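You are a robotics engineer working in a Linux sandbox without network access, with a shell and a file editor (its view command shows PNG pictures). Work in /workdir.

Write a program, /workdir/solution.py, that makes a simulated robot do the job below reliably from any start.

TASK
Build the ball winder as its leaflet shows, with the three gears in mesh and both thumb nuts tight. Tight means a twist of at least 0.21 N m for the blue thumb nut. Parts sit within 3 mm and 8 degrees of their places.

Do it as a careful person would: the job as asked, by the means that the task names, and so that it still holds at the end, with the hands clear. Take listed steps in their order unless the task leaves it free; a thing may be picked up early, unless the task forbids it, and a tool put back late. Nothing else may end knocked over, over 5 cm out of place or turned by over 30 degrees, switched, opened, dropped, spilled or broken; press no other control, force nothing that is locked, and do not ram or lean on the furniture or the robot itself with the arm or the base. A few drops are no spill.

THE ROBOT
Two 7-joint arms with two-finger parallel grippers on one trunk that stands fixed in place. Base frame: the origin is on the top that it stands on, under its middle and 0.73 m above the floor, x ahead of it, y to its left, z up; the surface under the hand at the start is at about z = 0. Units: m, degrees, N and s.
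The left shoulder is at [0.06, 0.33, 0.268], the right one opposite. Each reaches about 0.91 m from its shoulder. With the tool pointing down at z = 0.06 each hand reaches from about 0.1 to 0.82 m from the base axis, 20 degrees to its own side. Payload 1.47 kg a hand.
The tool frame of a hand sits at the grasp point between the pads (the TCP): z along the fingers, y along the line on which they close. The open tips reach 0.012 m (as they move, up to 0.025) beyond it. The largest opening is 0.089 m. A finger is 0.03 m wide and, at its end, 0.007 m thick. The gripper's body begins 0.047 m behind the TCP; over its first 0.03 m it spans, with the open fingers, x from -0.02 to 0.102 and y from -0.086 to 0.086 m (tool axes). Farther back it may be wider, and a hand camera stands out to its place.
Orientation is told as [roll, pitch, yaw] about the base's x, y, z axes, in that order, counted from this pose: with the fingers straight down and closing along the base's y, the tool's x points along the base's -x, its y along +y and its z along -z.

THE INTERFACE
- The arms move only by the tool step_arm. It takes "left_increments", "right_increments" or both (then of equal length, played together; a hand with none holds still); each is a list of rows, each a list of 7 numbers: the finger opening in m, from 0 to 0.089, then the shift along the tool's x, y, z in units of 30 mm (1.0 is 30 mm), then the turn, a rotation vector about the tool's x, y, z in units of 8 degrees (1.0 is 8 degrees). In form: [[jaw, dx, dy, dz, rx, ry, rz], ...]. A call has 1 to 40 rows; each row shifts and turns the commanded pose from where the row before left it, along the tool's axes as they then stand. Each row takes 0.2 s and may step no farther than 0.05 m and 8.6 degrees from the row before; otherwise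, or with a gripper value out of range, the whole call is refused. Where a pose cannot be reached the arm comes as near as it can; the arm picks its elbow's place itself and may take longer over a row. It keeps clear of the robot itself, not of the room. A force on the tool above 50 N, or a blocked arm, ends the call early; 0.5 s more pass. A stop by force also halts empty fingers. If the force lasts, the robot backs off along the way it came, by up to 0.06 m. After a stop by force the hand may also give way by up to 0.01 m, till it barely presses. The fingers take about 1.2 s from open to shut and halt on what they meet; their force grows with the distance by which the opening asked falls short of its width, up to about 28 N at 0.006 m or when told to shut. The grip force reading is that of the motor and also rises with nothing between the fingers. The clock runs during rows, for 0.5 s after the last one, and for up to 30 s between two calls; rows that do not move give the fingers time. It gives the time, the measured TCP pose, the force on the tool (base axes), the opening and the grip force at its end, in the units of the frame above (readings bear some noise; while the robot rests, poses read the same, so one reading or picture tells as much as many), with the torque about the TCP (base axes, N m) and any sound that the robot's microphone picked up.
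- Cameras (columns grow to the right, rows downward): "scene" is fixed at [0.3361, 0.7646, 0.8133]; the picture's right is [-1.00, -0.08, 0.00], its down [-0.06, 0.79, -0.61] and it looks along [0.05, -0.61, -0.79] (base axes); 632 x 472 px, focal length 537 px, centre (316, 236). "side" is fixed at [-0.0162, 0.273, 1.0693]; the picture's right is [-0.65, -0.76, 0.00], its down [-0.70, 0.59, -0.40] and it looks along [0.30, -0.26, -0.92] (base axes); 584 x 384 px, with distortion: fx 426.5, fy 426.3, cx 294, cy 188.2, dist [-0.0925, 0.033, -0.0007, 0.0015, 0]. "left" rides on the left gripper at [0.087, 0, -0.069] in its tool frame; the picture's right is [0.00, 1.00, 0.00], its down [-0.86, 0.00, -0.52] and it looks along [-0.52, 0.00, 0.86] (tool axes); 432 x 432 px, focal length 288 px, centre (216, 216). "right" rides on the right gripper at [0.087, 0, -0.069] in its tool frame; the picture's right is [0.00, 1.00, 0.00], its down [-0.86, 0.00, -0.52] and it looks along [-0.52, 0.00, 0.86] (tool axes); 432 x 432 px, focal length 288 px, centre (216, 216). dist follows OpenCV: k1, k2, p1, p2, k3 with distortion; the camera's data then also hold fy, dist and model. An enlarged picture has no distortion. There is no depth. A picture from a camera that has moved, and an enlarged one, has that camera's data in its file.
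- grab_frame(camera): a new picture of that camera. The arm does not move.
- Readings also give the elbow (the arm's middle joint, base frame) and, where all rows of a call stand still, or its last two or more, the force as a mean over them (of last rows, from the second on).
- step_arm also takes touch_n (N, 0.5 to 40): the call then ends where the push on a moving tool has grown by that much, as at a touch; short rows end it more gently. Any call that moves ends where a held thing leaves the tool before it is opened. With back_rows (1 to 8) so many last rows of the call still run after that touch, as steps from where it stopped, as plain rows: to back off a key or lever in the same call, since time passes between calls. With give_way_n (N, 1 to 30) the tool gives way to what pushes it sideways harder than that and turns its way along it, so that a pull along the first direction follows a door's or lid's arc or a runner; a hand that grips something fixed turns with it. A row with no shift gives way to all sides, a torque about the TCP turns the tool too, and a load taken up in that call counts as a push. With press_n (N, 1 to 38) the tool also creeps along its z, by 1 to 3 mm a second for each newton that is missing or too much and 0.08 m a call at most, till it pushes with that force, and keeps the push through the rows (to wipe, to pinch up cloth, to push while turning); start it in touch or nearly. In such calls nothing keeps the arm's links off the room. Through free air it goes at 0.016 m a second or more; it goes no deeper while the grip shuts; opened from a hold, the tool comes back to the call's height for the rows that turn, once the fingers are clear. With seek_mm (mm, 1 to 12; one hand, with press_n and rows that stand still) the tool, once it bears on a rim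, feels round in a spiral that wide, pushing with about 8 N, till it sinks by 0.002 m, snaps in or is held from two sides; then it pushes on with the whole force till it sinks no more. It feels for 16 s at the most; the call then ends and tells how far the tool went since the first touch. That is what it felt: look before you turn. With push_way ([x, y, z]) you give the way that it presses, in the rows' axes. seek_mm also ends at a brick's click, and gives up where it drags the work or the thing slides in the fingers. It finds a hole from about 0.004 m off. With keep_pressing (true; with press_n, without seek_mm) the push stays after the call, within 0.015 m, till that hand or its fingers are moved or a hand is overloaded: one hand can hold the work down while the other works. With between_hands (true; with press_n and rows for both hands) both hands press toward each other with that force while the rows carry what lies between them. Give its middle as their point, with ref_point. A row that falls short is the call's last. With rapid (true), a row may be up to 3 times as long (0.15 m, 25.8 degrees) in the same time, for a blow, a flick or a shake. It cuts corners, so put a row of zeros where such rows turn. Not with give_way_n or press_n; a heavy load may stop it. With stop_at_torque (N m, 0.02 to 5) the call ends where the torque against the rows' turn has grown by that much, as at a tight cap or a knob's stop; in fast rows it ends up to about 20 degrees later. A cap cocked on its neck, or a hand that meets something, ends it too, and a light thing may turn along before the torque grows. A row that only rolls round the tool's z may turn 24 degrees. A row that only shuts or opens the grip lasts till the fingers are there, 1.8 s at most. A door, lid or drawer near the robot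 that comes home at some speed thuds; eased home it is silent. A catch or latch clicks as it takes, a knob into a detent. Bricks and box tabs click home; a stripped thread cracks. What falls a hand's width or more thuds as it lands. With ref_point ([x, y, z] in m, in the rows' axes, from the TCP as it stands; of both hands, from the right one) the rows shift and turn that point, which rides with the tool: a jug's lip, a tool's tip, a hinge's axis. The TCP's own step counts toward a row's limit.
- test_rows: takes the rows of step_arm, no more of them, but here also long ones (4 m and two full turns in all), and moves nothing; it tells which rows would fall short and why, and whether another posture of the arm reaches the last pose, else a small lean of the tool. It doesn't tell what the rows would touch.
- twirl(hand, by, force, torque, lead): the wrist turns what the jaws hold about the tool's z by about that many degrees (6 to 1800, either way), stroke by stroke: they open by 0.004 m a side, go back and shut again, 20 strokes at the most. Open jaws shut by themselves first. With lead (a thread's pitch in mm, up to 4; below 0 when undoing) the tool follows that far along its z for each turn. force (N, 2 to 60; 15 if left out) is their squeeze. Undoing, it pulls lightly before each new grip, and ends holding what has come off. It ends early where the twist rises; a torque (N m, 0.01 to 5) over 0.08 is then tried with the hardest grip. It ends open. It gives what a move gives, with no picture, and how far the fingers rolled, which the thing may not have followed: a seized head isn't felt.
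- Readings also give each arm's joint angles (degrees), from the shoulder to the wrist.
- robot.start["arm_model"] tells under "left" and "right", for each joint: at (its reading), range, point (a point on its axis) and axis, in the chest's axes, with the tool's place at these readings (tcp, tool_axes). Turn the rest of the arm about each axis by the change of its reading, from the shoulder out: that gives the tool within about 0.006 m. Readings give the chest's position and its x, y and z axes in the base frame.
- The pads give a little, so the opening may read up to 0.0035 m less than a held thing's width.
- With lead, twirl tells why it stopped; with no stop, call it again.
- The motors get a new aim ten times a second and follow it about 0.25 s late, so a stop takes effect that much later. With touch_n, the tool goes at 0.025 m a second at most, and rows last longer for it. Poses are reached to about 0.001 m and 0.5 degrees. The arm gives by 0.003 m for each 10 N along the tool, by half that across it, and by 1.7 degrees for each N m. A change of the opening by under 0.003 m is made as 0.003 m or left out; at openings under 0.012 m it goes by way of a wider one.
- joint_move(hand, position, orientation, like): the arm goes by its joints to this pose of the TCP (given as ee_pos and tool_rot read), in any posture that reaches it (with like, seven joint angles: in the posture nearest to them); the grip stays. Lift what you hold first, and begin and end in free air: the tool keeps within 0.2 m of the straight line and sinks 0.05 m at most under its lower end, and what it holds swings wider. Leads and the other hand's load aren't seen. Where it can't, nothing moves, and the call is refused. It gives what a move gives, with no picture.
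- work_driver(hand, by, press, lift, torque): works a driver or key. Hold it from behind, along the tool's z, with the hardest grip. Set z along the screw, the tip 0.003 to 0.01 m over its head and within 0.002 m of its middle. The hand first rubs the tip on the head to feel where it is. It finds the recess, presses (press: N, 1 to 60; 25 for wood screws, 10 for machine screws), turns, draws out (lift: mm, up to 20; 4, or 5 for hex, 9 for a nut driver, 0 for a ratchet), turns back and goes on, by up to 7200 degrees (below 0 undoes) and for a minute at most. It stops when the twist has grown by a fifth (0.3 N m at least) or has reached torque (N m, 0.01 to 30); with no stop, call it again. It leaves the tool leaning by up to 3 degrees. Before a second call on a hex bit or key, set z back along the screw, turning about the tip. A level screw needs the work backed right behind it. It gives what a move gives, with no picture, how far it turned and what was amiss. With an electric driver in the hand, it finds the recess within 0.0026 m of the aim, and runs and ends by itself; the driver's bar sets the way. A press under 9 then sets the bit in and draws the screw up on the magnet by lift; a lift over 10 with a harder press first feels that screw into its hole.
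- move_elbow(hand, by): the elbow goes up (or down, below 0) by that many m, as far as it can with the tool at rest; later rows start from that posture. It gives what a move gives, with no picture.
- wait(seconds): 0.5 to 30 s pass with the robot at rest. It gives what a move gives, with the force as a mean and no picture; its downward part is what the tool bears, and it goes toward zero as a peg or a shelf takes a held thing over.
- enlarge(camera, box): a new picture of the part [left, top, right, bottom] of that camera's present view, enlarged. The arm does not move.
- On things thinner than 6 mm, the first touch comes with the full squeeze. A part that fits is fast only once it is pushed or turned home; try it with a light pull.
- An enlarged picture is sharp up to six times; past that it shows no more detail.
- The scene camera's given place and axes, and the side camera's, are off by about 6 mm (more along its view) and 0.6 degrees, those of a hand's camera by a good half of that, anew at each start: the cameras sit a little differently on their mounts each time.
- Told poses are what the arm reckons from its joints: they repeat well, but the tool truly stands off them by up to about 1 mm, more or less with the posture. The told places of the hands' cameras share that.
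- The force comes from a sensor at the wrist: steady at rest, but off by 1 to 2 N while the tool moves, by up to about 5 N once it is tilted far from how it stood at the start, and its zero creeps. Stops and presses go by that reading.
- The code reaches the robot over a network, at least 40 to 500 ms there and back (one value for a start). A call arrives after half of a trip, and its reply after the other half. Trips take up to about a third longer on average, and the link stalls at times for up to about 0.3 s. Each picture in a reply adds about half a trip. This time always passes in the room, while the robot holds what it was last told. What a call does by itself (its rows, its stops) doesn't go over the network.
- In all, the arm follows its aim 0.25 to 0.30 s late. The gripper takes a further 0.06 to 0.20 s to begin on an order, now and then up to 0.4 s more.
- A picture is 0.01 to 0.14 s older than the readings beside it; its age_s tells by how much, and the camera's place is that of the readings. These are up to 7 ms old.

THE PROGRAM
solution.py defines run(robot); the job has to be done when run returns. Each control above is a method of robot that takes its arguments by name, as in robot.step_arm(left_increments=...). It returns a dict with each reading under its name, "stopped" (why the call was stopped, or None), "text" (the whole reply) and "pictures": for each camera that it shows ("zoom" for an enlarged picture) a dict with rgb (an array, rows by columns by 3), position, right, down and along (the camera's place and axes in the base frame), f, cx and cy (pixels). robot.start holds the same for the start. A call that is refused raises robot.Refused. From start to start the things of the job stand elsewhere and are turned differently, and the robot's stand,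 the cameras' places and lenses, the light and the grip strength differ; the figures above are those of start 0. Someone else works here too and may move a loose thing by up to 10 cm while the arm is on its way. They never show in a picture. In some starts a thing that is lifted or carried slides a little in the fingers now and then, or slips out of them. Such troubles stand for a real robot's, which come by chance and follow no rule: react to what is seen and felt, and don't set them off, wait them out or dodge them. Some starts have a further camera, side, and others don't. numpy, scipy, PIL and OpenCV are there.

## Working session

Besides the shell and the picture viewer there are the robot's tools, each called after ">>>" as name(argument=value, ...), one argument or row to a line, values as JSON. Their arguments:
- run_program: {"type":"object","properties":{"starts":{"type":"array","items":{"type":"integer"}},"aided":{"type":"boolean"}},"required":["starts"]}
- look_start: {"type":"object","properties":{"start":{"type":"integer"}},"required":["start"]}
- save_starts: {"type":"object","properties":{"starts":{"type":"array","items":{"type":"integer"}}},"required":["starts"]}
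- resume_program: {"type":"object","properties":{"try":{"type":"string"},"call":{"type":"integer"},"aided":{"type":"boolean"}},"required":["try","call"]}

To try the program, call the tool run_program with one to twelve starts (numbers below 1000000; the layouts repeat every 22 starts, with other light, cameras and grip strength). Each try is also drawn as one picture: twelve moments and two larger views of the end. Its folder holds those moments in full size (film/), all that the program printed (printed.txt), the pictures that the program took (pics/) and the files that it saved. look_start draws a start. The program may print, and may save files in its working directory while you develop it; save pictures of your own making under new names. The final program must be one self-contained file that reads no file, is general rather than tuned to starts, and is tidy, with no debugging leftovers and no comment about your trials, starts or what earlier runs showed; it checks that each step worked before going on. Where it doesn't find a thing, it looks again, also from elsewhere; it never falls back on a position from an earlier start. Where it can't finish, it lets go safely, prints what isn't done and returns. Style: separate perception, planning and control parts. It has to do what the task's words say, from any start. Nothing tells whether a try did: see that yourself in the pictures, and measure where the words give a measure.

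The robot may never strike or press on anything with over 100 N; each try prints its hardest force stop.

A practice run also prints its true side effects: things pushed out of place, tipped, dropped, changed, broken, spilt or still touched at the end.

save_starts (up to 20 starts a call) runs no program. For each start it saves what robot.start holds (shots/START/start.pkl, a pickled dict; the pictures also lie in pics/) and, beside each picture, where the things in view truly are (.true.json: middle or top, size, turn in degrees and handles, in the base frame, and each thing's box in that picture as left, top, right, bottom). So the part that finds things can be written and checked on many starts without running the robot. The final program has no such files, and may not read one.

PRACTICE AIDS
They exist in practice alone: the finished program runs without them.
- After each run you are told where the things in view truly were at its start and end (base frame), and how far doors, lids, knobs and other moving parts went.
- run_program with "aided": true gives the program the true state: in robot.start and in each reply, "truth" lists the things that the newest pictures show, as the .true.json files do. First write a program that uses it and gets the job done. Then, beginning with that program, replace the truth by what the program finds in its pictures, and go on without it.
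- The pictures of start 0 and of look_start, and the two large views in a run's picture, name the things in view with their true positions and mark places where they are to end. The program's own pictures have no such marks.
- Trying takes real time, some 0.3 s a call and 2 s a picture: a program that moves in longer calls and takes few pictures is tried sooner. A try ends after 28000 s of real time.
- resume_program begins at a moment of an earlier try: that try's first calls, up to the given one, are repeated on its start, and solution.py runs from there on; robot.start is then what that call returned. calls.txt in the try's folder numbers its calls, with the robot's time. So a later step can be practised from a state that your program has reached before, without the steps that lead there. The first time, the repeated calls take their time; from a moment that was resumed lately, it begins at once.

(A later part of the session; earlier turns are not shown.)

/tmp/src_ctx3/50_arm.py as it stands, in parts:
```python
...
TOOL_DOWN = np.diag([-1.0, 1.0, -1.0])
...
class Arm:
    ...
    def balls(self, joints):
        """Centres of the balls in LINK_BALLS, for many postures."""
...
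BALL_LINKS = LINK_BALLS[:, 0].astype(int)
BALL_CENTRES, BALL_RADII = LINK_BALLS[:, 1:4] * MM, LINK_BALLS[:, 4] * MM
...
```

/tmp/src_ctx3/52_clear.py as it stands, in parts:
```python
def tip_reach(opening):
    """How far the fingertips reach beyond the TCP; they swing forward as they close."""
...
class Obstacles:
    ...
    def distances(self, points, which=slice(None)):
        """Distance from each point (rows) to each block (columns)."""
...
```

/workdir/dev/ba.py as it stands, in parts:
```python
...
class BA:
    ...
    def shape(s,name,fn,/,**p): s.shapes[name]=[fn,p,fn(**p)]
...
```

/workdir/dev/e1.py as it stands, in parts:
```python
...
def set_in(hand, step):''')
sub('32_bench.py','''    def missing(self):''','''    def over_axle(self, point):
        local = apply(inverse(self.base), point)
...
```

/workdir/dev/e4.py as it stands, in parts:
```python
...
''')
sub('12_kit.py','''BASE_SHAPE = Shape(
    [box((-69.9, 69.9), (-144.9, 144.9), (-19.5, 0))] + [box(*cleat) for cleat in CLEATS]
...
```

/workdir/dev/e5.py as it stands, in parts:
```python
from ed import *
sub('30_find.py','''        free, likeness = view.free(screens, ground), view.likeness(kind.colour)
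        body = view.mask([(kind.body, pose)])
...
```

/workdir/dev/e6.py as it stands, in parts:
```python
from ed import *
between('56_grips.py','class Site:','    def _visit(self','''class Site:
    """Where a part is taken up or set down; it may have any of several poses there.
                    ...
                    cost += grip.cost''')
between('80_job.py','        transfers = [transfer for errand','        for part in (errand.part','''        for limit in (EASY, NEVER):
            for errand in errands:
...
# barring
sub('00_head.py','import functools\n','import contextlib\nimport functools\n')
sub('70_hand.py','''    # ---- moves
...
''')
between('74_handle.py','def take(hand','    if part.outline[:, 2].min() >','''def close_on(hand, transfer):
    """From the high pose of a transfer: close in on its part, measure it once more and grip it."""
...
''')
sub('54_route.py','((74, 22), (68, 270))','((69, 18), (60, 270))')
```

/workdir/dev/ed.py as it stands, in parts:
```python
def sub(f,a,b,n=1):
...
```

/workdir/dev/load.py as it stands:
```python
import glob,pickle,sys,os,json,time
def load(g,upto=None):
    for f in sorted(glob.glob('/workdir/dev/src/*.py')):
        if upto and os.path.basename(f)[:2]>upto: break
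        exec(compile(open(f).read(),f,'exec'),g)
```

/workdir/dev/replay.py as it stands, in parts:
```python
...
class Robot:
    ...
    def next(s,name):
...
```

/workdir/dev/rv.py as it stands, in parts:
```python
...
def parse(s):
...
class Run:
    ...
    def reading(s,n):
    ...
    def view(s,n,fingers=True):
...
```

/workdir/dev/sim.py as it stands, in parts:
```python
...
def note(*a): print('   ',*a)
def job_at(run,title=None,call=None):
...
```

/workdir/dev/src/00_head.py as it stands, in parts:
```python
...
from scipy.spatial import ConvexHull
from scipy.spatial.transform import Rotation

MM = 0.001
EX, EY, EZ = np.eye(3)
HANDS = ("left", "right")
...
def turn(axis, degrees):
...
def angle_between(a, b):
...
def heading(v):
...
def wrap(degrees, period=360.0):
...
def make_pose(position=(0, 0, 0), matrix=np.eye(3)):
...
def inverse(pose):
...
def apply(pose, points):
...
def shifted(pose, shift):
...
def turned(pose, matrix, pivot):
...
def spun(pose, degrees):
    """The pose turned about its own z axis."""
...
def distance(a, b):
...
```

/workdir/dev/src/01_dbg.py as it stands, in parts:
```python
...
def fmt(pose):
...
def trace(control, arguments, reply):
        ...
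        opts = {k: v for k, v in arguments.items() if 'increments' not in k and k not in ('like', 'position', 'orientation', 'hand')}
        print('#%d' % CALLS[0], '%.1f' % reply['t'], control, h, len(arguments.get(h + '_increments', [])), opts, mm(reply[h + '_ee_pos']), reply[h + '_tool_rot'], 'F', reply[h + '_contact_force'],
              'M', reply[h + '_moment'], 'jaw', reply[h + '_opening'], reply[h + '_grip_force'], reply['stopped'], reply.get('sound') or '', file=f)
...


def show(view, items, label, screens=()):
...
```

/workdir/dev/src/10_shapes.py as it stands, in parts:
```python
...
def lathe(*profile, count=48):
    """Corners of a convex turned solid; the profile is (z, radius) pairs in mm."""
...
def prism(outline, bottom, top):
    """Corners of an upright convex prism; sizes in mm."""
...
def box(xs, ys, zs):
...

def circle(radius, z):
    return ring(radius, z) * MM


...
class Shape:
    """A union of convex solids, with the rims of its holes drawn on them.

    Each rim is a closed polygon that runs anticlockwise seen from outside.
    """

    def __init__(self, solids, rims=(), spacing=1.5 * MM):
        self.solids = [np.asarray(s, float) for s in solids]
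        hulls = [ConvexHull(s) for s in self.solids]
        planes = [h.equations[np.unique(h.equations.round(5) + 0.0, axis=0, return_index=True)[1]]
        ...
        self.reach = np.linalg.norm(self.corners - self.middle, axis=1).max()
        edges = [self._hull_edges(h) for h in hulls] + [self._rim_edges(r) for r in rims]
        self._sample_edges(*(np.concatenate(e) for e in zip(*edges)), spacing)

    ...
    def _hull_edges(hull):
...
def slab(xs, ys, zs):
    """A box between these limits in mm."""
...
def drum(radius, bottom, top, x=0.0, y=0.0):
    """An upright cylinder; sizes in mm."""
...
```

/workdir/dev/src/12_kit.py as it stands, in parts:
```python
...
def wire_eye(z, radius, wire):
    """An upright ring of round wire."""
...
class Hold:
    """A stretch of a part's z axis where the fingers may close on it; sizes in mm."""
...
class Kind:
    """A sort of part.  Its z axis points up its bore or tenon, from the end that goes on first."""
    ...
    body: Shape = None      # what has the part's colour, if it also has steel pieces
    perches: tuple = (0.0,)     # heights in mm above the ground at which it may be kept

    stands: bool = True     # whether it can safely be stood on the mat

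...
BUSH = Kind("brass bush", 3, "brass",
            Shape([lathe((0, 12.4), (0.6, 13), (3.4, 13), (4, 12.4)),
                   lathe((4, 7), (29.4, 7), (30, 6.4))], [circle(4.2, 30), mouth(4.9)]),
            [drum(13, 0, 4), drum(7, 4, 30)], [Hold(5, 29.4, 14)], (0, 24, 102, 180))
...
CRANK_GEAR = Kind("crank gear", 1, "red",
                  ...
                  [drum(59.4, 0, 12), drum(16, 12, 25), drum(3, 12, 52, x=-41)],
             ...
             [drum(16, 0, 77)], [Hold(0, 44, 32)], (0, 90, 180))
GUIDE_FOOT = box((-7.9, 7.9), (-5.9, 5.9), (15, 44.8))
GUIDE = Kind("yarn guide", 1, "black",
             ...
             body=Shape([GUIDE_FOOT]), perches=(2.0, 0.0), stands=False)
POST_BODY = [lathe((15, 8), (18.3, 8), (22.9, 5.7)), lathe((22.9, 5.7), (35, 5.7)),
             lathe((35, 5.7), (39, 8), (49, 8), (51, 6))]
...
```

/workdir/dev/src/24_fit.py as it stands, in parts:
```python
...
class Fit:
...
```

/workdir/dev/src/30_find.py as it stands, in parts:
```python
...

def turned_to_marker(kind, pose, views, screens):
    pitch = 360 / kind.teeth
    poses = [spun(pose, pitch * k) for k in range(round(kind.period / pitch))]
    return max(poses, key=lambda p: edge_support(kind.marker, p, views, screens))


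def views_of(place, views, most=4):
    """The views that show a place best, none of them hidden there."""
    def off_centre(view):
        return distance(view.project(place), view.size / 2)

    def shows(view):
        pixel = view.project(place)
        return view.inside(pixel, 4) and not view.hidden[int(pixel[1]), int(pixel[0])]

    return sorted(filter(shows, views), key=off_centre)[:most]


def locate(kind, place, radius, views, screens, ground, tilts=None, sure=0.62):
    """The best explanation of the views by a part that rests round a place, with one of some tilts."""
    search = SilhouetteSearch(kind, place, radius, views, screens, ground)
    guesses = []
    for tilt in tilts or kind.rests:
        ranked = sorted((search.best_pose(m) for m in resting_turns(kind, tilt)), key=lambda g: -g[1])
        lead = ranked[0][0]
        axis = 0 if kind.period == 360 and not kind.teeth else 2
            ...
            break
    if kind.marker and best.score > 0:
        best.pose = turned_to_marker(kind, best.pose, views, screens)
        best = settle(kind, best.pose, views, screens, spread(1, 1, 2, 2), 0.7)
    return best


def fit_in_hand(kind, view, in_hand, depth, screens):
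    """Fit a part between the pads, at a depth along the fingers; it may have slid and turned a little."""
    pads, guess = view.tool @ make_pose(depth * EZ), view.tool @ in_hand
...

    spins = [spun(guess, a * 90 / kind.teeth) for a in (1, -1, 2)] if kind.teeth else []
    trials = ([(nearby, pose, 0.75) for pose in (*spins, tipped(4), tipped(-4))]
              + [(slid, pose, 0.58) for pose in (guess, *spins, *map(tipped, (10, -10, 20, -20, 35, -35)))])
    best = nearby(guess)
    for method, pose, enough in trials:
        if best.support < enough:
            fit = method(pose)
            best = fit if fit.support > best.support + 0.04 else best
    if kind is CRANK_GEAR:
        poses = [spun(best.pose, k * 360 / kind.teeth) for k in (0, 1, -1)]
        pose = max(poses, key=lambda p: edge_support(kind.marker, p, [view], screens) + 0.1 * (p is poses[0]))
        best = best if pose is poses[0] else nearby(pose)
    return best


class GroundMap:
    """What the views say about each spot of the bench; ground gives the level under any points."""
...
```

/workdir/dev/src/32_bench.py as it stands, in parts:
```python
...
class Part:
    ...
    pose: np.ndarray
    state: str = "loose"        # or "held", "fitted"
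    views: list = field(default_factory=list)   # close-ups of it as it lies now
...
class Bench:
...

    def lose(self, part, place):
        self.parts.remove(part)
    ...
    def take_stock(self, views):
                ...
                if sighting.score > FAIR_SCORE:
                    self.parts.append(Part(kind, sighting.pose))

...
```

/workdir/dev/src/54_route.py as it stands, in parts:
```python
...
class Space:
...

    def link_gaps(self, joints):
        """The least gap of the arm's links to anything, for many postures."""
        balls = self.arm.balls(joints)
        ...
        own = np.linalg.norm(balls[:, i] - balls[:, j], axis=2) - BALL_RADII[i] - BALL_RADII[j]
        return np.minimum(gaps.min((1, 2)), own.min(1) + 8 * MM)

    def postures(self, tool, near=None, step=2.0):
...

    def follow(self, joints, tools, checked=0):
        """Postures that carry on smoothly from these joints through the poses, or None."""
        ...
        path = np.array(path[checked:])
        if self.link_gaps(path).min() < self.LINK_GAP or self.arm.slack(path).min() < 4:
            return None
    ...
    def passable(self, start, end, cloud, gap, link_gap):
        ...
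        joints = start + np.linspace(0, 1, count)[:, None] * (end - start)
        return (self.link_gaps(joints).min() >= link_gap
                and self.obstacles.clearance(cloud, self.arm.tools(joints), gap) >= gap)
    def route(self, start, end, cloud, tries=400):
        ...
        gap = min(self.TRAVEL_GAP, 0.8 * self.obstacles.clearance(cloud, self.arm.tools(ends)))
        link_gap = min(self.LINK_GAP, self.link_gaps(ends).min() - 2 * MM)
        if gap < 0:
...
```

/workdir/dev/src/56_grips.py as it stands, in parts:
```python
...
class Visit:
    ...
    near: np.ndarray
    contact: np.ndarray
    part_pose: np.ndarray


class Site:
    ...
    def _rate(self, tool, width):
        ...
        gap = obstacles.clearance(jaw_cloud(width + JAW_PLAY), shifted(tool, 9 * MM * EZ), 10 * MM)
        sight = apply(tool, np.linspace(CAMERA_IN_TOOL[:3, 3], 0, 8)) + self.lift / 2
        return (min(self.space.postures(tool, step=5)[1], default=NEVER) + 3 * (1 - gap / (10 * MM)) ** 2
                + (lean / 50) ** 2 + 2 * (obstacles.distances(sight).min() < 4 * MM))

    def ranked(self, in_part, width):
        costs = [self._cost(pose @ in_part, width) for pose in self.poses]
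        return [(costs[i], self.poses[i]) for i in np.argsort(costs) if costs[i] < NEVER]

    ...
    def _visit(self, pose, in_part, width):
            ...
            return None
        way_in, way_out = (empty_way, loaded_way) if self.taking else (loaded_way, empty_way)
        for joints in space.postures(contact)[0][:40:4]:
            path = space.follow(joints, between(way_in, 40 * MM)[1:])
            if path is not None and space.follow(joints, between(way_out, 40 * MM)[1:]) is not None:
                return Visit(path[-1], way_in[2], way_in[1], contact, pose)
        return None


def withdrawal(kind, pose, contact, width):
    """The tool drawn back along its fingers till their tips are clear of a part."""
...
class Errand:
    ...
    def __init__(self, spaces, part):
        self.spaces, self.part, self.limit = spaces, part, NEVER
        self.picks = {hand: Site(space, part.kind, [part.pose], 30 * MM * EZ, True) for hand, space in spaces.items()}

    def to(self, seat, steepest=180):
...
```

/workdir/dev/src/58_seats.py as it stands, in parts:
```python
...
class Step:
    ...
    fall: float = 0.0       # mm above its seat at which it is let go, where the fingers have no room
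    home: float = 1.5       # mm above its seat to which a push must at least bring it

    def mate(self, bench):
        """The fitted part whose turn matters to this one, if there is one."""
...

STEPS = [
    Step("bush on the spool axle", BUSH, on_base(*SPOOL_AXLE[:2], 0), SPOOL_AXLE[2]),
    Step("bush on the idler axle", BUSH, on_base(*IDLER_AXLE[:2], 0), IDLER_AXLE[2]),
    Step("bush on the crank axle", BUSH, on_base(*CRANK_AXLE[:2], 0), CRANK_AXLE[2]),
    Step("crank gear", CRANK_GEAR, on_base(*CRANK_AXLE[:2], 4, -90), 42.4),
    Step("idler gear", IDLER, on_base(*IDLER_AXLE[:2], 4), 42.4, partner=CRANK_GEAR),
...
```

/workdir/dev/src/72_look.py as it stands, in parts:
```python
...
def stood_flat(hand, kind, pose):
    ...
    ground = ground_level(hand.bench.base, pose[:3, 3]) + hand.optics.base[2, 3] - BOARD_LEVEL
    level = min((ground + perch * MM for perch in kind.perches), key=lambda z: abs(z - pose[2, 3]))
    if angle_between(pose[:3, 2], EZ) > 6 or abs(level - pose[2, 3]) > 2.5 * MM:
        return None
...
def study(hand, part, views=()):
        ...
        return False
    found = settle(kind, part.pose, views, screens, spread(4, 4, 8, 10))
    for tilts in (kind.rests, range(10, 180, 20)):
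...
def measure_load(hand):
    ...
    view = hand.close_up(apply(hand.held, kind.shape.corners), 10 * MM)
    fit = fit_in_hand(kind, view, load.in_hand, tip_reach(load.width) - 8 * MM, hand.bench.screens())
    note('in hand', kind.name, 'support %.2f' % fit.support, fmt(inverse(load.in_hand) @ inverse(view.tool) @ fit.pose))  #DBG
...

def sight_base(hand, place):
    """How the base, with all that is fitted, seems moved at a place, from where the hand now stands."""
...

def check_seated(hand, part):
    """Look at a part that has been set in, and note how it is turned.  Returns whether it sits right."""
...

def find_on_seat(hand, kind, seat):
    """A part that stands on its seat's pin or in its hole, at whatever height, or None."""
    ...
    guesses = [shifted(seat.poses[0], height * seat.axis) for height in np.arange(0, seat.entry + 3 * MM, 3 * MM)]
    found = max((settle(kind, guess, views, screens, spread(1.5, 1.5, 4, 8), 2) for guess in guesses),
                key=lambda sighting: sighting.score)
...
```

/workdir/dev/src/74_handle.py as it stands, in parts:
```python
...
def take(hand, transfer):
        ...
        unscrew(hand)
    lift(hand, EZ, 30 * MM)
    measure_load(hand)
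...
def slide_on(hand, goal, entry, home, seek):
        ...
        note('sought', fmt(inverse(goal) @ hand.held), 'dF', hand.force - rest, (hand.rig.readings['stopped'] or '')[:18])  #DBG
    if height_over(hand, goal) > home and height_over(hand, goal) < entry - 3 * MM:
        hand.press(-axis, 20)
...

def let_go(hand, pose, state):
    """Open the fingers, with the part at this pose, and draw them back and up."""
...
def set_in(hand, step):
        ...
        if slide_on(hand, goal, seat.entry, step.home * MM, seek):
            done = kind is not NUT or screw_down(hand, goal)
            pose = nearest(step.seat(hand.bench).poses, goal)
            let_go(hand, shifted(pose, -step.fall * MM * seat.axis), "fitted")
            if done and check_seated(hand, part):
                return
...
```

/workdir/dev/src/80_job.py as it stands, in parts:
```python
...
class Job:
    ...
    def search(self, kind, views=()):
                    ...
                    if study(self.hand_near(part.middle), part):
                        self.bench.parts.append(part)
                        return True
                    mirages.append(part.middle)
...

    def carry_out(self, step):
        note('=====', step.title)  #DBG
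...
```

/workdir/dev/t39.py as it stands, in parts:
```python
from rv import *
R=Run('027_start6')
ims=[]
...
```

View /workdir/v/a.png

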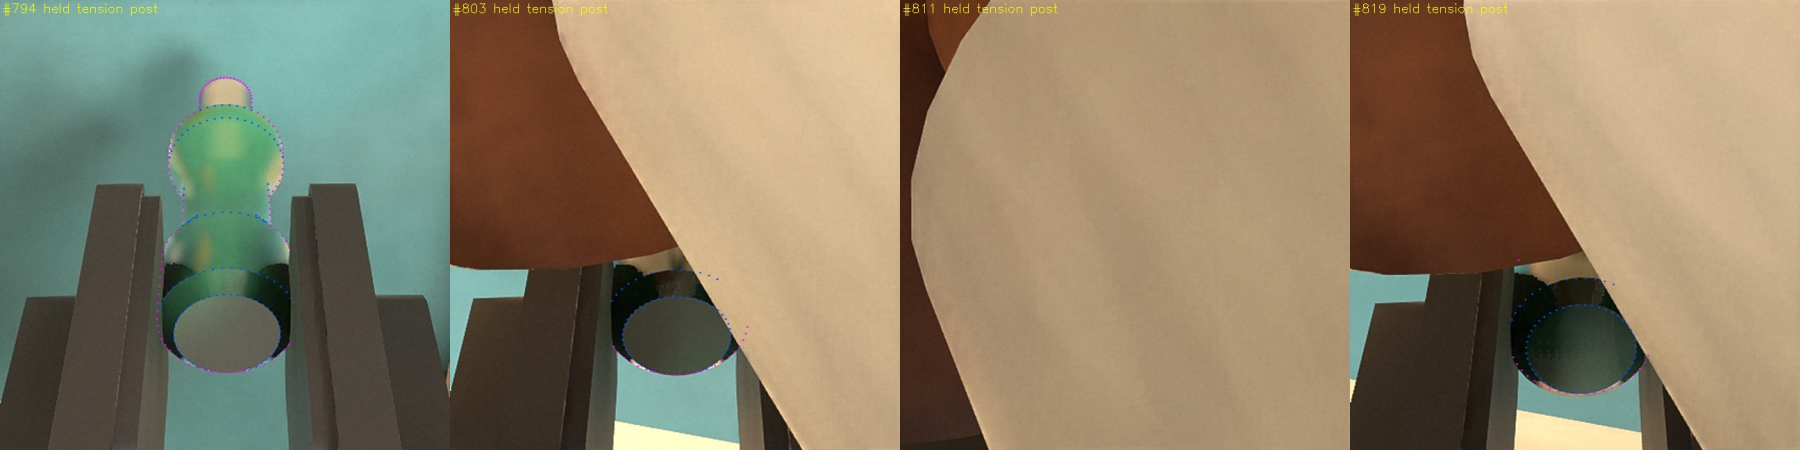

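```bash
cd /workdir/dev; cat > t41.py <<'E'
from sim import *
from t31 import why
from collections import Counter
import time
job,step=job_at('027_start10','bush on the crank axle')
b=job.bench;part=b.of_kind(BUSH,'loose')[0];print(fmt(part.pose))
seat=step.seat(b)
for s in ('(430.15 384.36 12.29) tilt 102.32@93 yaw -89.8','(351.99 239.72 22.72) tilt 102.00@0 yaw 180.0','(352.64 240.90 21.54) tilt 102.34@0 yaw -180.0'):
    part.pose=rv.parse(s);sp={n:h.space(part) for n,h in job.hands.items()};print(s)
    for pitch in (-60,-45,45,60):
        for g in grips_for(BUSH,pitch,True):
            for h in HANDS:
                for a in g.azimuths:
                    w=why(sp[h],BUSH,part.pose,g.at(a),g.width)
                    if w and not w.startswith('hit'):
                        pl=seat.site(sp[h],BUSH)
                        print('  ',pitch,h,a,w,fmt(g.tool)[:22],'place %.1f'%pl.estimate(g.at(a),g.width),bool(pl.visit(g.at(a),g.width)))
E
python3 t41.py
```

```text
(430.00 383.96 11.84) tilt 101.17@93 yaw -90.09
(430.15 384.36 12.29) tilt 102.32@93 yaw -89.8
(351.99 239.72 22.72) tilt 102.00@0 yaw 180.0
   -45 left 0 OK (-23.97 0.00 31.42) ti place 1.0 True
   -45 right 0 posture (-23.97 0.00 31.42) ti place 1.0 True
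   -45 left 0 OK (-23.97 0.00 33.42) ti place 1.0 True
   -45 right 0 posture (-23.97 0.00 33.42) ti place 1.0 True
   60 left 180 OK (24.78 0.00 28.81) til place 1.7 True
   60 right 180 posture (24.78 0.00 28.81) til place 1.8 True
(352.64 240.90 21.54) tilt 102.34@0 yaw -180.0
```

```bash
cd /workdir/dev; cat ed.py; cat t21.py | head -40; grep -h calibrated ../runs/027_*/notes.txt | cut -c1-60
```

```text
def sub(f,a,b,n=1):
    f='/workdir/dev/src/'+f
    s=open(f).read(); assert s.count(a)>=1,(f,a[:60]); assert n!=1 or s.count(a)==1,('many',f,a[:60]); open(f,'w').write(s.replace(a,b))
def between(f,a,b,new):
    f='/workdir/dev/src/'+f
    s=open(f).read(); i=s.index(a); j=s.index(b,i) if b else len(s); open(f,'w').write(s[:i]+new+s[j:])
from load import *; load(globals()); exec(open('dbg.py').read())
np.set_printoptions(precision=2,suppress=True,linewidth=170)
S=start(0); arms={h:Arm(S['arm_model'][h],np.array(S['chest position'])) for h in HANDS}
KN={k.name:k for k in KINDS}
def bench(n):
    base,parts=pickle.load(open(f'bench{n}.pkl','rb'))
    b=Bench();b.base=base;b.parts=[Part(KN[k],p) for k,p in parts];return b
OTHER={'left':'right','right':'left'}
def parkq(h):
    sg=1 if h=='left' else -1
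    q0=np.array(S[OTHER[h]+'_joint angles'])
    return Space(arms[h],[slab((-1000,1000),(-1000,1000),(-200,200))],arms[OTHER[h]],q0).postures(make_pose([0.3,sg*0.38,0.38],tool_down(0,10)))[0][0]
PARK={h:parkq(h) for h in HANDS}
def pitch_of(in_part): return angle_between(in_part[:3,2],-EZ)
def spaces_for(b,part): return {h:Space(arms[h],b.blocks(part),arms[OTHER[h]],PARK[OTHER[h]]) for h in HANDS}
def desc(tr): return ('%s cost %.1f pitch %.0f lean %.0f'%(tr.hand,tr.cost,pitch_of(tr.in_part),angle_between(tr.pick.contact[:3,2],-EZ)) if tr else 'NONE')
if __name__=='__main__':
  for n in [int(a) for a in sys.argv[1:]] or [109]:
    b=bench(n);print('==',n)
    for st in STEPS:
        seat=st.seat(b);t=time.time();res=[];steep=0 if st.kind is NUT else 180
        for part in b.of_kind(st.kind,'loose'):
            e=Errand(spaces_for(b,part),part);tr=e.to(seat,steep)
            res.append((tr.cost if tr else NEVER,tr,part,e))
        c,tr,part,e=min(res,key=lambda r:r[0])
        if len(sys.argv)<=2 or not tr or c>7 or pitch_of(tr.in_part)>20:
          print('%-28s'%st.title,fmt(part.pose),'|',desc(tr),'%.1fs'%(time.time()-t))
        if not tr:
            tr=e.by_way_of(free_spots(b,part),seat,steep);print('     staged',desc(tr),fmt(tr.seat.poses[0]) if tr else '','%.1fs'%(time.time()-t))
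        part.pose=seat.poses[0];part.state='fitted'
#40 calibrated left (345.28 -60.61 28.94) tilt 0.04@126 yaw 
#91 calibrated right (346.38 -60.26 29.98) tilt 0.12@-136 ya
#37 calibrated left (345.90 -9.66 29.18) tilt 0.08@-134 yaw 
#89 calibrated right (345.67 -10.21 28.59) tilt 0.05@165 yaw
#38 calibrated left (344.73 40.51 29.23) tilt 0.09@-176 yaw 
#92 calibrated right (344.47 40.46 29.26) tilt 0.03@171 yaw 
#37 calibrated left (345.44 39.04 29.88) tilt 0.02@-171 yaw 
#91 calibrated right (345.02 39.13 29.32) tilt 0.04@-44 yaw 
#40 calibrated left (345.61 91.15 28.89) tilt 0.07@-68 yaw 0
#95 calibrated right (344.76 89.67 29.06) tilt 0.09@22 yaw -
#34 calibrated left (295.60 -9.45 29.31) tilt 0.05@-46 yaw 0
#81 calibrated right (295.13 -10.20 29.15) tilt 0.02@179 yaw
#37 calibrated left (343.87 -11.66 30.06) tilt 0.12@125 yaw 
#88 calibrated right (344.40 -10.36 29.00) tilt 0.09@121 yaw
#33 calibrated left (295.93 90.82 29.37) tilt 0.04@-103 yaw 
#80 calibrated right (295.94 90.51 28.02) tilt 0.06@-89 yaw 
```

```bash
cd /workdir/dev; cat > e7.py <<'E'
from ed import *
# --- shapes: solids without edges of their own
sub('10_shapes.py','''    Each rim is a closed polygon that runs anticlockwise seen from outside.
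    """

    def __init__(self, solids, rims=(), spacing=1.5 * MM):
        self.solids = [np.asarray(s, float) for s in solids]
''','''    Each rim is a closed polygon that runs anticlockwise seen from outside.  Mirrors are
    further solids that show their surroundings, so that their edges cannot be relied on.
    """

    def __init__(self, solids, rims=(), spacing=1.5 * MM, mirrors=()):
        self.solids = [np.asarray(s, float) for s in (*solids, *mirrors)]
''')
sub('10_shapes.py','[self._hull_edges(h) for h in hulls]','[self._hull_edges(h) for h in hulls[:len(solids)]]')
sub('10_shapes.py','''def circle(radius, z):''','''def rounded_box(half_x, half_y, radius, bottom, top):
    arc = [(half_x + radius * (np.cos(a) - 1), half_y + radius * (np.sin(a) - 1))
           for a in np.linspace(0, np.pi / 2, 5)]
    return prism([(i * x, j * y) for x, y in arc for i in (1, -1) for j in (1, -1)], bottom, top)


def circle(radius, z):''')
between('12_kit.py','GUIDE_FOOT = ','POST_BODY = ','''GUIDE_FOOT = rounded_box(8, 6, 1, 15, 44.8)
GUIDE = Kind("yarn guide", 1, "black",
             Shape([box((-6, 6), (-4, 4), (0, 15)), GUIDE_FOOT] + wire_eye(128, 8, 1.3),
                   mirrors=[lathe((44.8, 2), (120, 2), count=12)]),
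             [slab((-6, 6), (-4, 4), (0, 15)), slab((-8, 8), (-6, 6), (15, 45)),
              drum(2, 45, 120), slab((-10, 10), (-2, 2), (118, 138))],
             [Hold(15, 44, 16, (90, 270)), Hold(15, 44, 12, (0, 180), 0.5)], (0, 92), 180,
             body=Shape([GUIDE_FOOT]), perches=(2.0, 0.0), stands=False)
GUIDE_STAND = Kind("guide's stand", 1, "wood", Shape([box((-13.8, 13.8), (-11.8, 11.8), (-2, 14.5))]),
                   [slab((-14, 14), (-12, 12), (-2, 15))], [], (0,), 180)
''')
sub('12_kit.py','''what it may be kept

    stands''' if False else '''at which it may be kept

    stands''','''at which it may be kept
    stands''')
# --- marker and turned gears
between('30_find.py','def turned_to_marker','def views_of','''def turned_to_marker(kind, pose, views, screens):
    """A gear turned by whole teeth to where the views speak most for its marker, or least against it."""
    def evidence(teeth):
        fit = Fit(kind.marker, spun(pose, pitch * teeth), views, spread(1, 1, 1, 1), screens).refine(0.5)
        return (fit.support - 0.35) * fit.seen - 3 * MM * min(abs(teeth), 3)

    pitch = 360 / kind.teeth
    count = round(kind.period / pitch)
    return spun(pose, pitch * max(np.arange(count) - count // 2, key=evidence))


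def settle_turned(kind, pose, views, screens, doubt, reach):
    """Fit a part as settle does; a gear may also have been turned by any angle."""
    found = settle(kind, pose, views, screens, doubt, reach)
    for quarter in (1, -1, 2) if kind.teeth else ():
        if found.support < 0.6:
            other = settle(kind, spun(pose, quarter * 90 / kind.teeth), views, screens, doubt, reach)
            found = max(found, other, key=lambda sighting: sighting.support)
    if kind.marker and found.score > 0:
        pose = turned_to_marker(kind, found.pose, views, screens)
        found = settle(kind, pose, views, screens, spread(1, 1, 2, 2), 0.7)
    return found


''')
sub('30_find.py','''    if kind.marker and best.score > 0:
        best.pose = turned_to_marker(kind, best.pose, views, screens)
        best = settle(kind, best.pose, views, screens, spread(1, 1, 2, 2), 0.7)
    return best
''','''    return settle_turned(kind, best.pose, views, screens, spread(1, 1, 2, 2), 0.7) if kind.marker else best
''')
between('30_find.py','    spins = [spun(guess, a * 90','class GroundMap','''    spins = [spun(guess, a * 90 / kind.teeth) for a in (1, -1, 2)] if kind.teeth else []
    trials = ([(nearby, pose, 0.75) for pose in (*spins, tipped(4), tipped(-4))]
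              + [(slid, pose, 0.58) for pose in (guess, *spins, *map(tipped, (10, -10, 20, -20, 35, -35)))])
    best = nearby(guess)
    for method, pose, enough in trials:
        if best.support < enough:
            fit = method(pose)
            tipping = angle_between(fit.pose[:3, 2], best.pose[:3, 2])
            best = fit if fit.support > best.support + 0.04 + 0.004 * tipping else best
    if kind is CRANK_GEAR:
        best = nearby(turned_to_marker(kind, best.pose, [view], screens))
    unscreened = Fit(kind.shape, best.pose, [view], doubt).refine(0.5)
    return best.pose if best.support > 0.4 and best.seen > 0.5 * unscreened.seen else None


''')
sub('30_find.py','''    """Fit a part between the pads, at a depth along the fingers; it may have slid and turned a little."""''',
'''    """The pose of a part between the pads, or None if the view does not show it well enough.

    The pads hold it at a depth along the fingers; it may have slid and turned a little.
    """''')
between('72_look.py','    fit = fit_in_hand(','def sight_base','''    pose = fit_in_hand(kind, view, load.in_hand, tip_reach(load.width) - 8 * MM, hand.bench.screens())
    note('in hand', kind.name, 'NOT SEEN' if pose is None else 'support %.2f ' % edge_support(kind.shape, pose, [view], hand.bench.screens()) + fmt(inverse(load.in_hand) @ inverse(view.tool) @ pose))  #DBG
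    show(view, [(kind.shape, hand.held if pose is None else pose)], 'held ' + kind.name, hand.bench.screens())  #DBG
    if pose is not None:
        load.in_hand = inverse(view.tool) @ pose
    return pose is not None


''')
sub('72_look.py','''    level = min((ground + perch * MM for perch in kind.perches), key=lambda z: abs(z - pose[2, 3]))
''','''    levels = [ground + perch * MM for perch in (kind.perches if kind.stands else kind.perches[:1])]
    level = min(levels, key=lambda z: abs(z - pose[2, 3]))
''')
sub('72_look.py','found = settle(kind, part.pose, views, screens, spread(4, 4, 8, 10))','found = settle_turned(kind, part.pose, views, screens, spread(4, 4, 8, 10), 3)')
between('72_look.py','def check_seated','def find_on_seat','''def check_seated(hand, part, step):
    """Look at a part that has been set in, and note how it is turned.  Returns whether it sits right."""
    kind, screens = part.kind, hand.bench.screens(part)
    views = [hand.close_up(part.outline)]
    for _ in range(3):
        found = settle_turned(kind, part.pose, views, screens, spread(1, 1, 1.5, 5), 1.5)
        note('seated', kind.name, len(views), 'score %.2f support %.2f' % (found.score, found.support), fmt(inverse(part.pose) @ found.pose))  #DBG
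        show(views[-1], [(kind.shape, found.pose)], 'seated ' + kind.name, screens)  #DBG
        pose = step.seated(part.pose, found.pose)
        if found.support > 0.5 and found.score > 0.1 and pose is not None:
            part.pose = pose
            return True
        if len(views) < 3:
            views = look_around(hand, part.middle, kind.shape.reach, 1, views, [part])
    return False


''')
sub('72_look.py','found = max((settle(kind, guess,','found = max((settle_turned(kind, guess,')
# --- steps
sub('58_seats.py','''    home: float = 1.5       # mm above its seat to which a push must at least bring it
''','''    home: float = 1.5       # mm above its seat to which a push must at least bring it
    twist: float = 12.0     # how far it may be turned from the way that it was to go on
''')
sub('58_seats.py','''

STEPS = [''','''
    def seated(self, home, seen):
        """The home pose turned as the part was seen to be, or None if the part does not sit there."""
        off = inverse(home) @ seen
        spin = wrap(heading(off[:3, 0]), self.kind.period) if self.kind.period else 0.0
        if np.linalg.norm(off[:3, 3]) > 2.5 * MM or angle_between(off[:3, 2], EZ) > 4 or abs(spin) > self.twist:
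            return None
        return spun(home, spin)


STEPS = [''')
sub('58_seats.py','4, -90), 42.4),','4, -90), 42.4, twist=2.5),')
between('80_job.py','        bench.parts.append(part)\n        if distance(part.pose','    def carry_out','''        bench.add(part)
        pose = step.seated(home, part.pose)
        if pose is not None and kind is not NUT:
            part.pose, part.state = pose, "fitted"
        return part.state == "fitted"

''')
sub('80_job.py','self.bench.parts.append(part)','self.bench.add(part)')
sub('32_bench.py','self.parts.append(Part(kind, sighting.pose))','self.add(Part(kind, sighting.pose))')
sub('32_bench.py','''    def lose(self''','''    def add(self, part):
        self.parts.append(part)
        if part.kind is GUIDE and part.tilt < 10 and self.ground(part.middle) < BOARD_LEVEL:
            self.parts = [other for other in self.parts if other.kind is not GUIDE_STAND]
            self.parts.append(Part(GUIDE_STAND, part.pose, "prop"))

    def lose(self''')
sub('32_bench.py','# or "held", "fitted"','# or "held", "fitted", "prop"')
sub('74_handle.py','if done and check_seated(hand, part):','if done and check_seated(hand, part, step):')
sub('74_handle.py','height_over(hand, goal) > home and height_over(hand, goal) < entry - 3 * MM','home < height_over(hand, goal) < entry - 4.5 * MM')
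sub('74_handle.py','''            done = kind is not NUT or screw_down(hand, goal)
''','''            if kind is CRANK_GEAR:
                turn_load(hand, goal, heading((inverse(hand.held) @ goal)[:3, 0]))
            done = kind is not NUT or screw_down(hand, goal)
''')
sub('74_handle.py','''def let_go(''','''def turn_load(hand, axle, degrees):
    """Swing the load round the z axis of a pose."""
    if abs(degrees) > 0.7:
        note('turning %.1f' % degrees)  #DBG
        hand.step(hand.line_to(turned(hand.aim, turn(axle[:3, 2], degrees), axle[:3, 3]), 0.01, 10), touch_n=15)


def let_go(''')
sub('74_handle.py','lift(hand, EZ, 30 * MM)','lift(hand, transfer.pick.lift, np.linalg.norm(transfer.pick.lift))')
# --- planning
sub('56_grips.py','''    contact: np.ndarray
    part_pose''','''    contact: np.ndarray
    lift: np.ndarray
    part_pose''')
sub('56_grips.py','way_in[1], contact, pose)','way_in[1], contact, self.lift, pose)')
between('56_grips.py','        sight = apply(tool, np.linspace','    def ranked','''        sight = apply(tool, np.linspace(CAMERA_IN_TOOL[:3, 3], 0, 8))
        blind = obstacles.distances(np.vstack([sight[:-2], sight + self.lift])).min() < 4 * MM
        glance = max(0, angle_between(tool[:3, :3] @ CAMERA_IN_TOOL[:3, 2], -EZ) - 35) * (not self.taking)
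        return (min(self.space.postures(tool, step=5)[1], default=NEVER) + 3 * (1 - gap / (10 * MM)) ** 2
                + (lean / 50) ** 2 + (2 if self.taking else 5) * blind + min(glance / 20, 1.6) ** 2)

''')
sub('56_grips.py','''        self.picks = {hand: Site(space, part.kind, [part.pose], 30 * MM * EZ, True) for hand, space in spaces.items()}
''','''        self.picks = {hand: pick_site(space, part) for hand, space in spaces.items()}
''')
sub('56_grips.py','''def withdrawal(''','''def pick_site(space, part):
    """The site of a part as it rests: it is lifted off the ground, or drawn along its axis off a pin."""
    things = space.obstacles
    sunk = -things.distances(part.outline, slice(len(GROUND_BLOCKS))).min()
    pose, lift = shifted(part.pose, np.clip(sunk, 0, 3 * MM) * EZ), 30 * MM * EZ
    if part.tilt < 35 and things.distances(apply(pose, np.outer([3, 8, 13], EZ) * MM)).min() < -MM:
        lifts = [height * MM * pose[:3, 2] for height in range(30, 80, 10)]
        points = apply(pose, part_points(part.kind))
        lift = next((way for way in lifts if things.distances(points + way).min() > 6 * MM), lifts[-1])
    return Site(space, part.kind, [pose], lift, True)


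def withdrawal(''')
sub('54_route.py','''    def link_gaps(self, joints):
        """The least gap of the arm's links to anything, for many postures."""''','''    def link_gaps(self, joints, cloud=None):
        """The least gap of the arm's links to anything, its own hand and load too, for many postures."""''')
sub('54_route.py','''        return np.minimum(gaps.min((1, 2)), own.min(1) + 8 * MM)
''','''        least = np.minimum(gaps.min((1, 2)), own.min(1) + 8 * MM)
        if cloud is not None:
            upper, tools = BALL_LINKS < 3, self.arm.tools(joints)
            centres = (balls[:, upper] - tools[:, None, :3, 3]) @ tools[:, :3, :3]
            spans = cdist(centres.reshape(-1, 3), cloud.coarse).min(1).reshape(len(balls), -1)
            least = np.minimum(least, (spans - BALL_RADII[upper]).min(1) - 8 * MM)
        return least
''')
sub('54_route.py','self.link_gaps(joints).min() >= link_gap','self.link_gaps(joints, cloud).min() >= link_gap')
sub('54_route.py','self.link_gaps(ends).min() - 2 * MM','self.link_gaps(ends, cloud).min() - 2 * MM')
sub('54_route.py','def follow(self, joints, tools, checked=0):','def follow(self, joints, tools, cloud=None, checked=0):')
sub('54_route.py','''        if self.link_gaps(path).min() < self.LINK_GAP or''','''        if self.link_gaps(path, cloud).min() < self.LINK_GAP or''')
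sub('56_grips.py','''        way_in, way_out = (empty_way, loaded_way) if self.taking else (loaded_way, empty_way)
        for joints in space.postures(contact)[0][:40:4]:
            path = space.follow(joints, between(way_in, 40 * MM)[1:])
            if path is not None and space.follow(joints, between(way_out, 40 * MM)[1:]) is not None:
                return Visit(path[-1], way_in[2], way_in[1], contact, self.lift, pose)
''','''        for joints in space.postures(contact)[0][:40:4]:
            bare = space.follow(joints, between(empty_way, 40 * MM)[1:])
            laden = bare is not None and space.follow(joints, between(loaded_way, 40 * MM)[1:], loaded)
            if bare is not None and laden is not None:
                path, (_, near, high) = (bare, empty_way) if self.taking else (laden, loaded_way)
                return Visit(path[-1], high, near, contact, self.lift, pose)
''')
sub('00_head.py','from scipy.spatial.transform','from scipy.spatial.distance import cdist\nfrom scipy.spatial.transform')
E
python3 e7.py && python3 build.py && cat > t42.py <<'E'
from rv import *
import sim
# guide in hand against the pose at gripping, and marker cases
for run in ('027_start6','027_start14','027_start19','027_start2','027_start20','026_start1','026_start13'):
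    R=Run(run);N=R.notes;i=max(k for k,l in enumerate(N) if '===== yarn' in l)
    g=next(l for l in N[i:] if 'gripped' in l);n=int(g.split()[0][1:]);h=next(l for l in N[i:] if ' plan ' in l).split()[4]
    r=R.reading(n);tool=make_pose(r[h+'_ee_pos'],Rotation.from_euler('xyz',r[h+'_tool_rot'],degrees=True).as_matrix()@TOOL_DOWN)
    base=R.optics[h].base;by=min((-.06,-.01,.04,.09),key=lambda y:abs(y-base[1,3]))
    true=make_pose([0.335 if base[0,3]>.32 else .285,by-.38,0.0113],turn(EZ,90));ih=centred(inverse(tool)@true);w=12*MM if abs(ih[1,1])>.7 else 16*MM
    print(run,h)
    for l in [l for l in N[i:] if 'in hand' in l][:2]:
        m=int(l.split()[0][1:]);v=R.view(m)
        p=fit_in_hand(GUIDE,v,ih,tip_reach(w)-8*MM,[])
        print('    ',m,'%.2f'%edge_support(GUIDE.shape,p,[v],[]),fmt(inverse(ih)@inverse(v.tool)@p));ih=inverse(v.tool)@p
E
python3 t42.py
```

```text
027_start6 right
     866 0.65 (1.64 -0.10 -0.04) tilt 1.23@179 yaw 0.03
     876 0.73 (1.12 0.14 -2.99) tilt 0.60@-5 yaw -0.05
027_start14 right
     862 0.71 (1.50 0.23 -0.72) tilt 0.76@109 yaw 0.46
     874 0.74 (0.74 -0.07 -0.32) tilt 0.26@18 yaw 0.03
027_start19 right
     898 0.60 (1.02 -0.31 -0.03) tilt 0.27@178 yaw 0.09
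     910 0.78 (0.74 0.07 -0.25) tilt 0.76@-75 yaw -0.52
027_start2 right
     988 0.61 (0.27 0.39 -1.03) tilt 1.68@179 yaw 0.03
     999 0.58 (-0.08 -0.07 -0.22) tilt 0.18@36 yaw -0.09
027_start20 left
     836 0.63 (-2.57 -0.00 -1.10) tilt 2.80@-1 yaw 0.01
     845 0.62 (2.06 0.73 -0.75) tilt 3.87@179 yaw 0.01
026_start1 right
     827 0.72 (-0.11 1.84 -0.04) tilt 1.02@-91 yaw 0.04
     840 0.73 (-0.03 0.09 -0.15) tilt 0.96@88 yaw 0.00
026_start13 right
     810 0.63 (-3.50 -0.51 0.12) tilt 3.48@6 yaw -0.64
     820 0.61 (2.31 1.09 0.52) tilt 3.35@180 yaw 0.03
```

```bash
cd /workdir/dev; ls; wc -l src/*; ls /workdir/runs | tail -20
```

```text
ba.py
bench109.pkl
bench112.pkl
bench113.pkl
bench115.pkl
bench119.pkl
bench120.pkl
bench121.pkl
bench123.pkl
bench126.pkl
bench129.pkl
bench130.pkl
bench131.pkl
build.py
cal.pkl
col.pkl
dbg.py
e1.py
e2.py
e3.py
e4.py
e5.py
e6.py
e7.py
ed.py
gv.py
kin_test.py
lib0.py
load.py
m.py
mont.py
mount0.pkl
mount1.pkl
o1.txt
o2.txt
par.sh
parts_fn.py
replay.py
rp.py
rv.py
sim.py
src
t1.py
t10.py
t11.py
t12.py
t13.py
t14.py
t15.py
t16.py
t17.py
t18.py
t2.py
t20.py
t21.py
t22.py
t23.py
t24.py
t3.py
t30.py
t31.py
t32.py
t33.py
t34.py
t35.py
t36.py
t37.py
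t38.py
t39.py
t4.py
t40.py
t41.py
t42.py
t5.py
t6.py
t7.py
t8.py
t9.py
tab.py
x_c2.py
x_c3.py
x_col.py
x_collect.py
x_m.py
    96 src/00_head.py
    52 src/01_dbg.py
   154 src/10_shapes.py
   185 src/12_kit.py
   265 src/20_view.py
   117 src/24_fit.py
   265 src/30_find.py
   125 src/32_bench.py
   115 src/50_arm.py
   116 src/52_clear.py
   165 src/54_route.py
   352 src/56_grips.py
    77 src/58_seats.py
   275 src/70_hand.py
   181 src/72_look.py
   201 src/74_handle.py
   212 src/80_job.py
  2953 total
024_start0
025_start11
026_start1
026_start10
026_start13
026_start14
026_start19
026_start2
026_start20
026_start3
026_start6
026_start9
027_start10
027_start14
027_start19
027_start2
027_start20
027_start3
027_start6
027_start9
```

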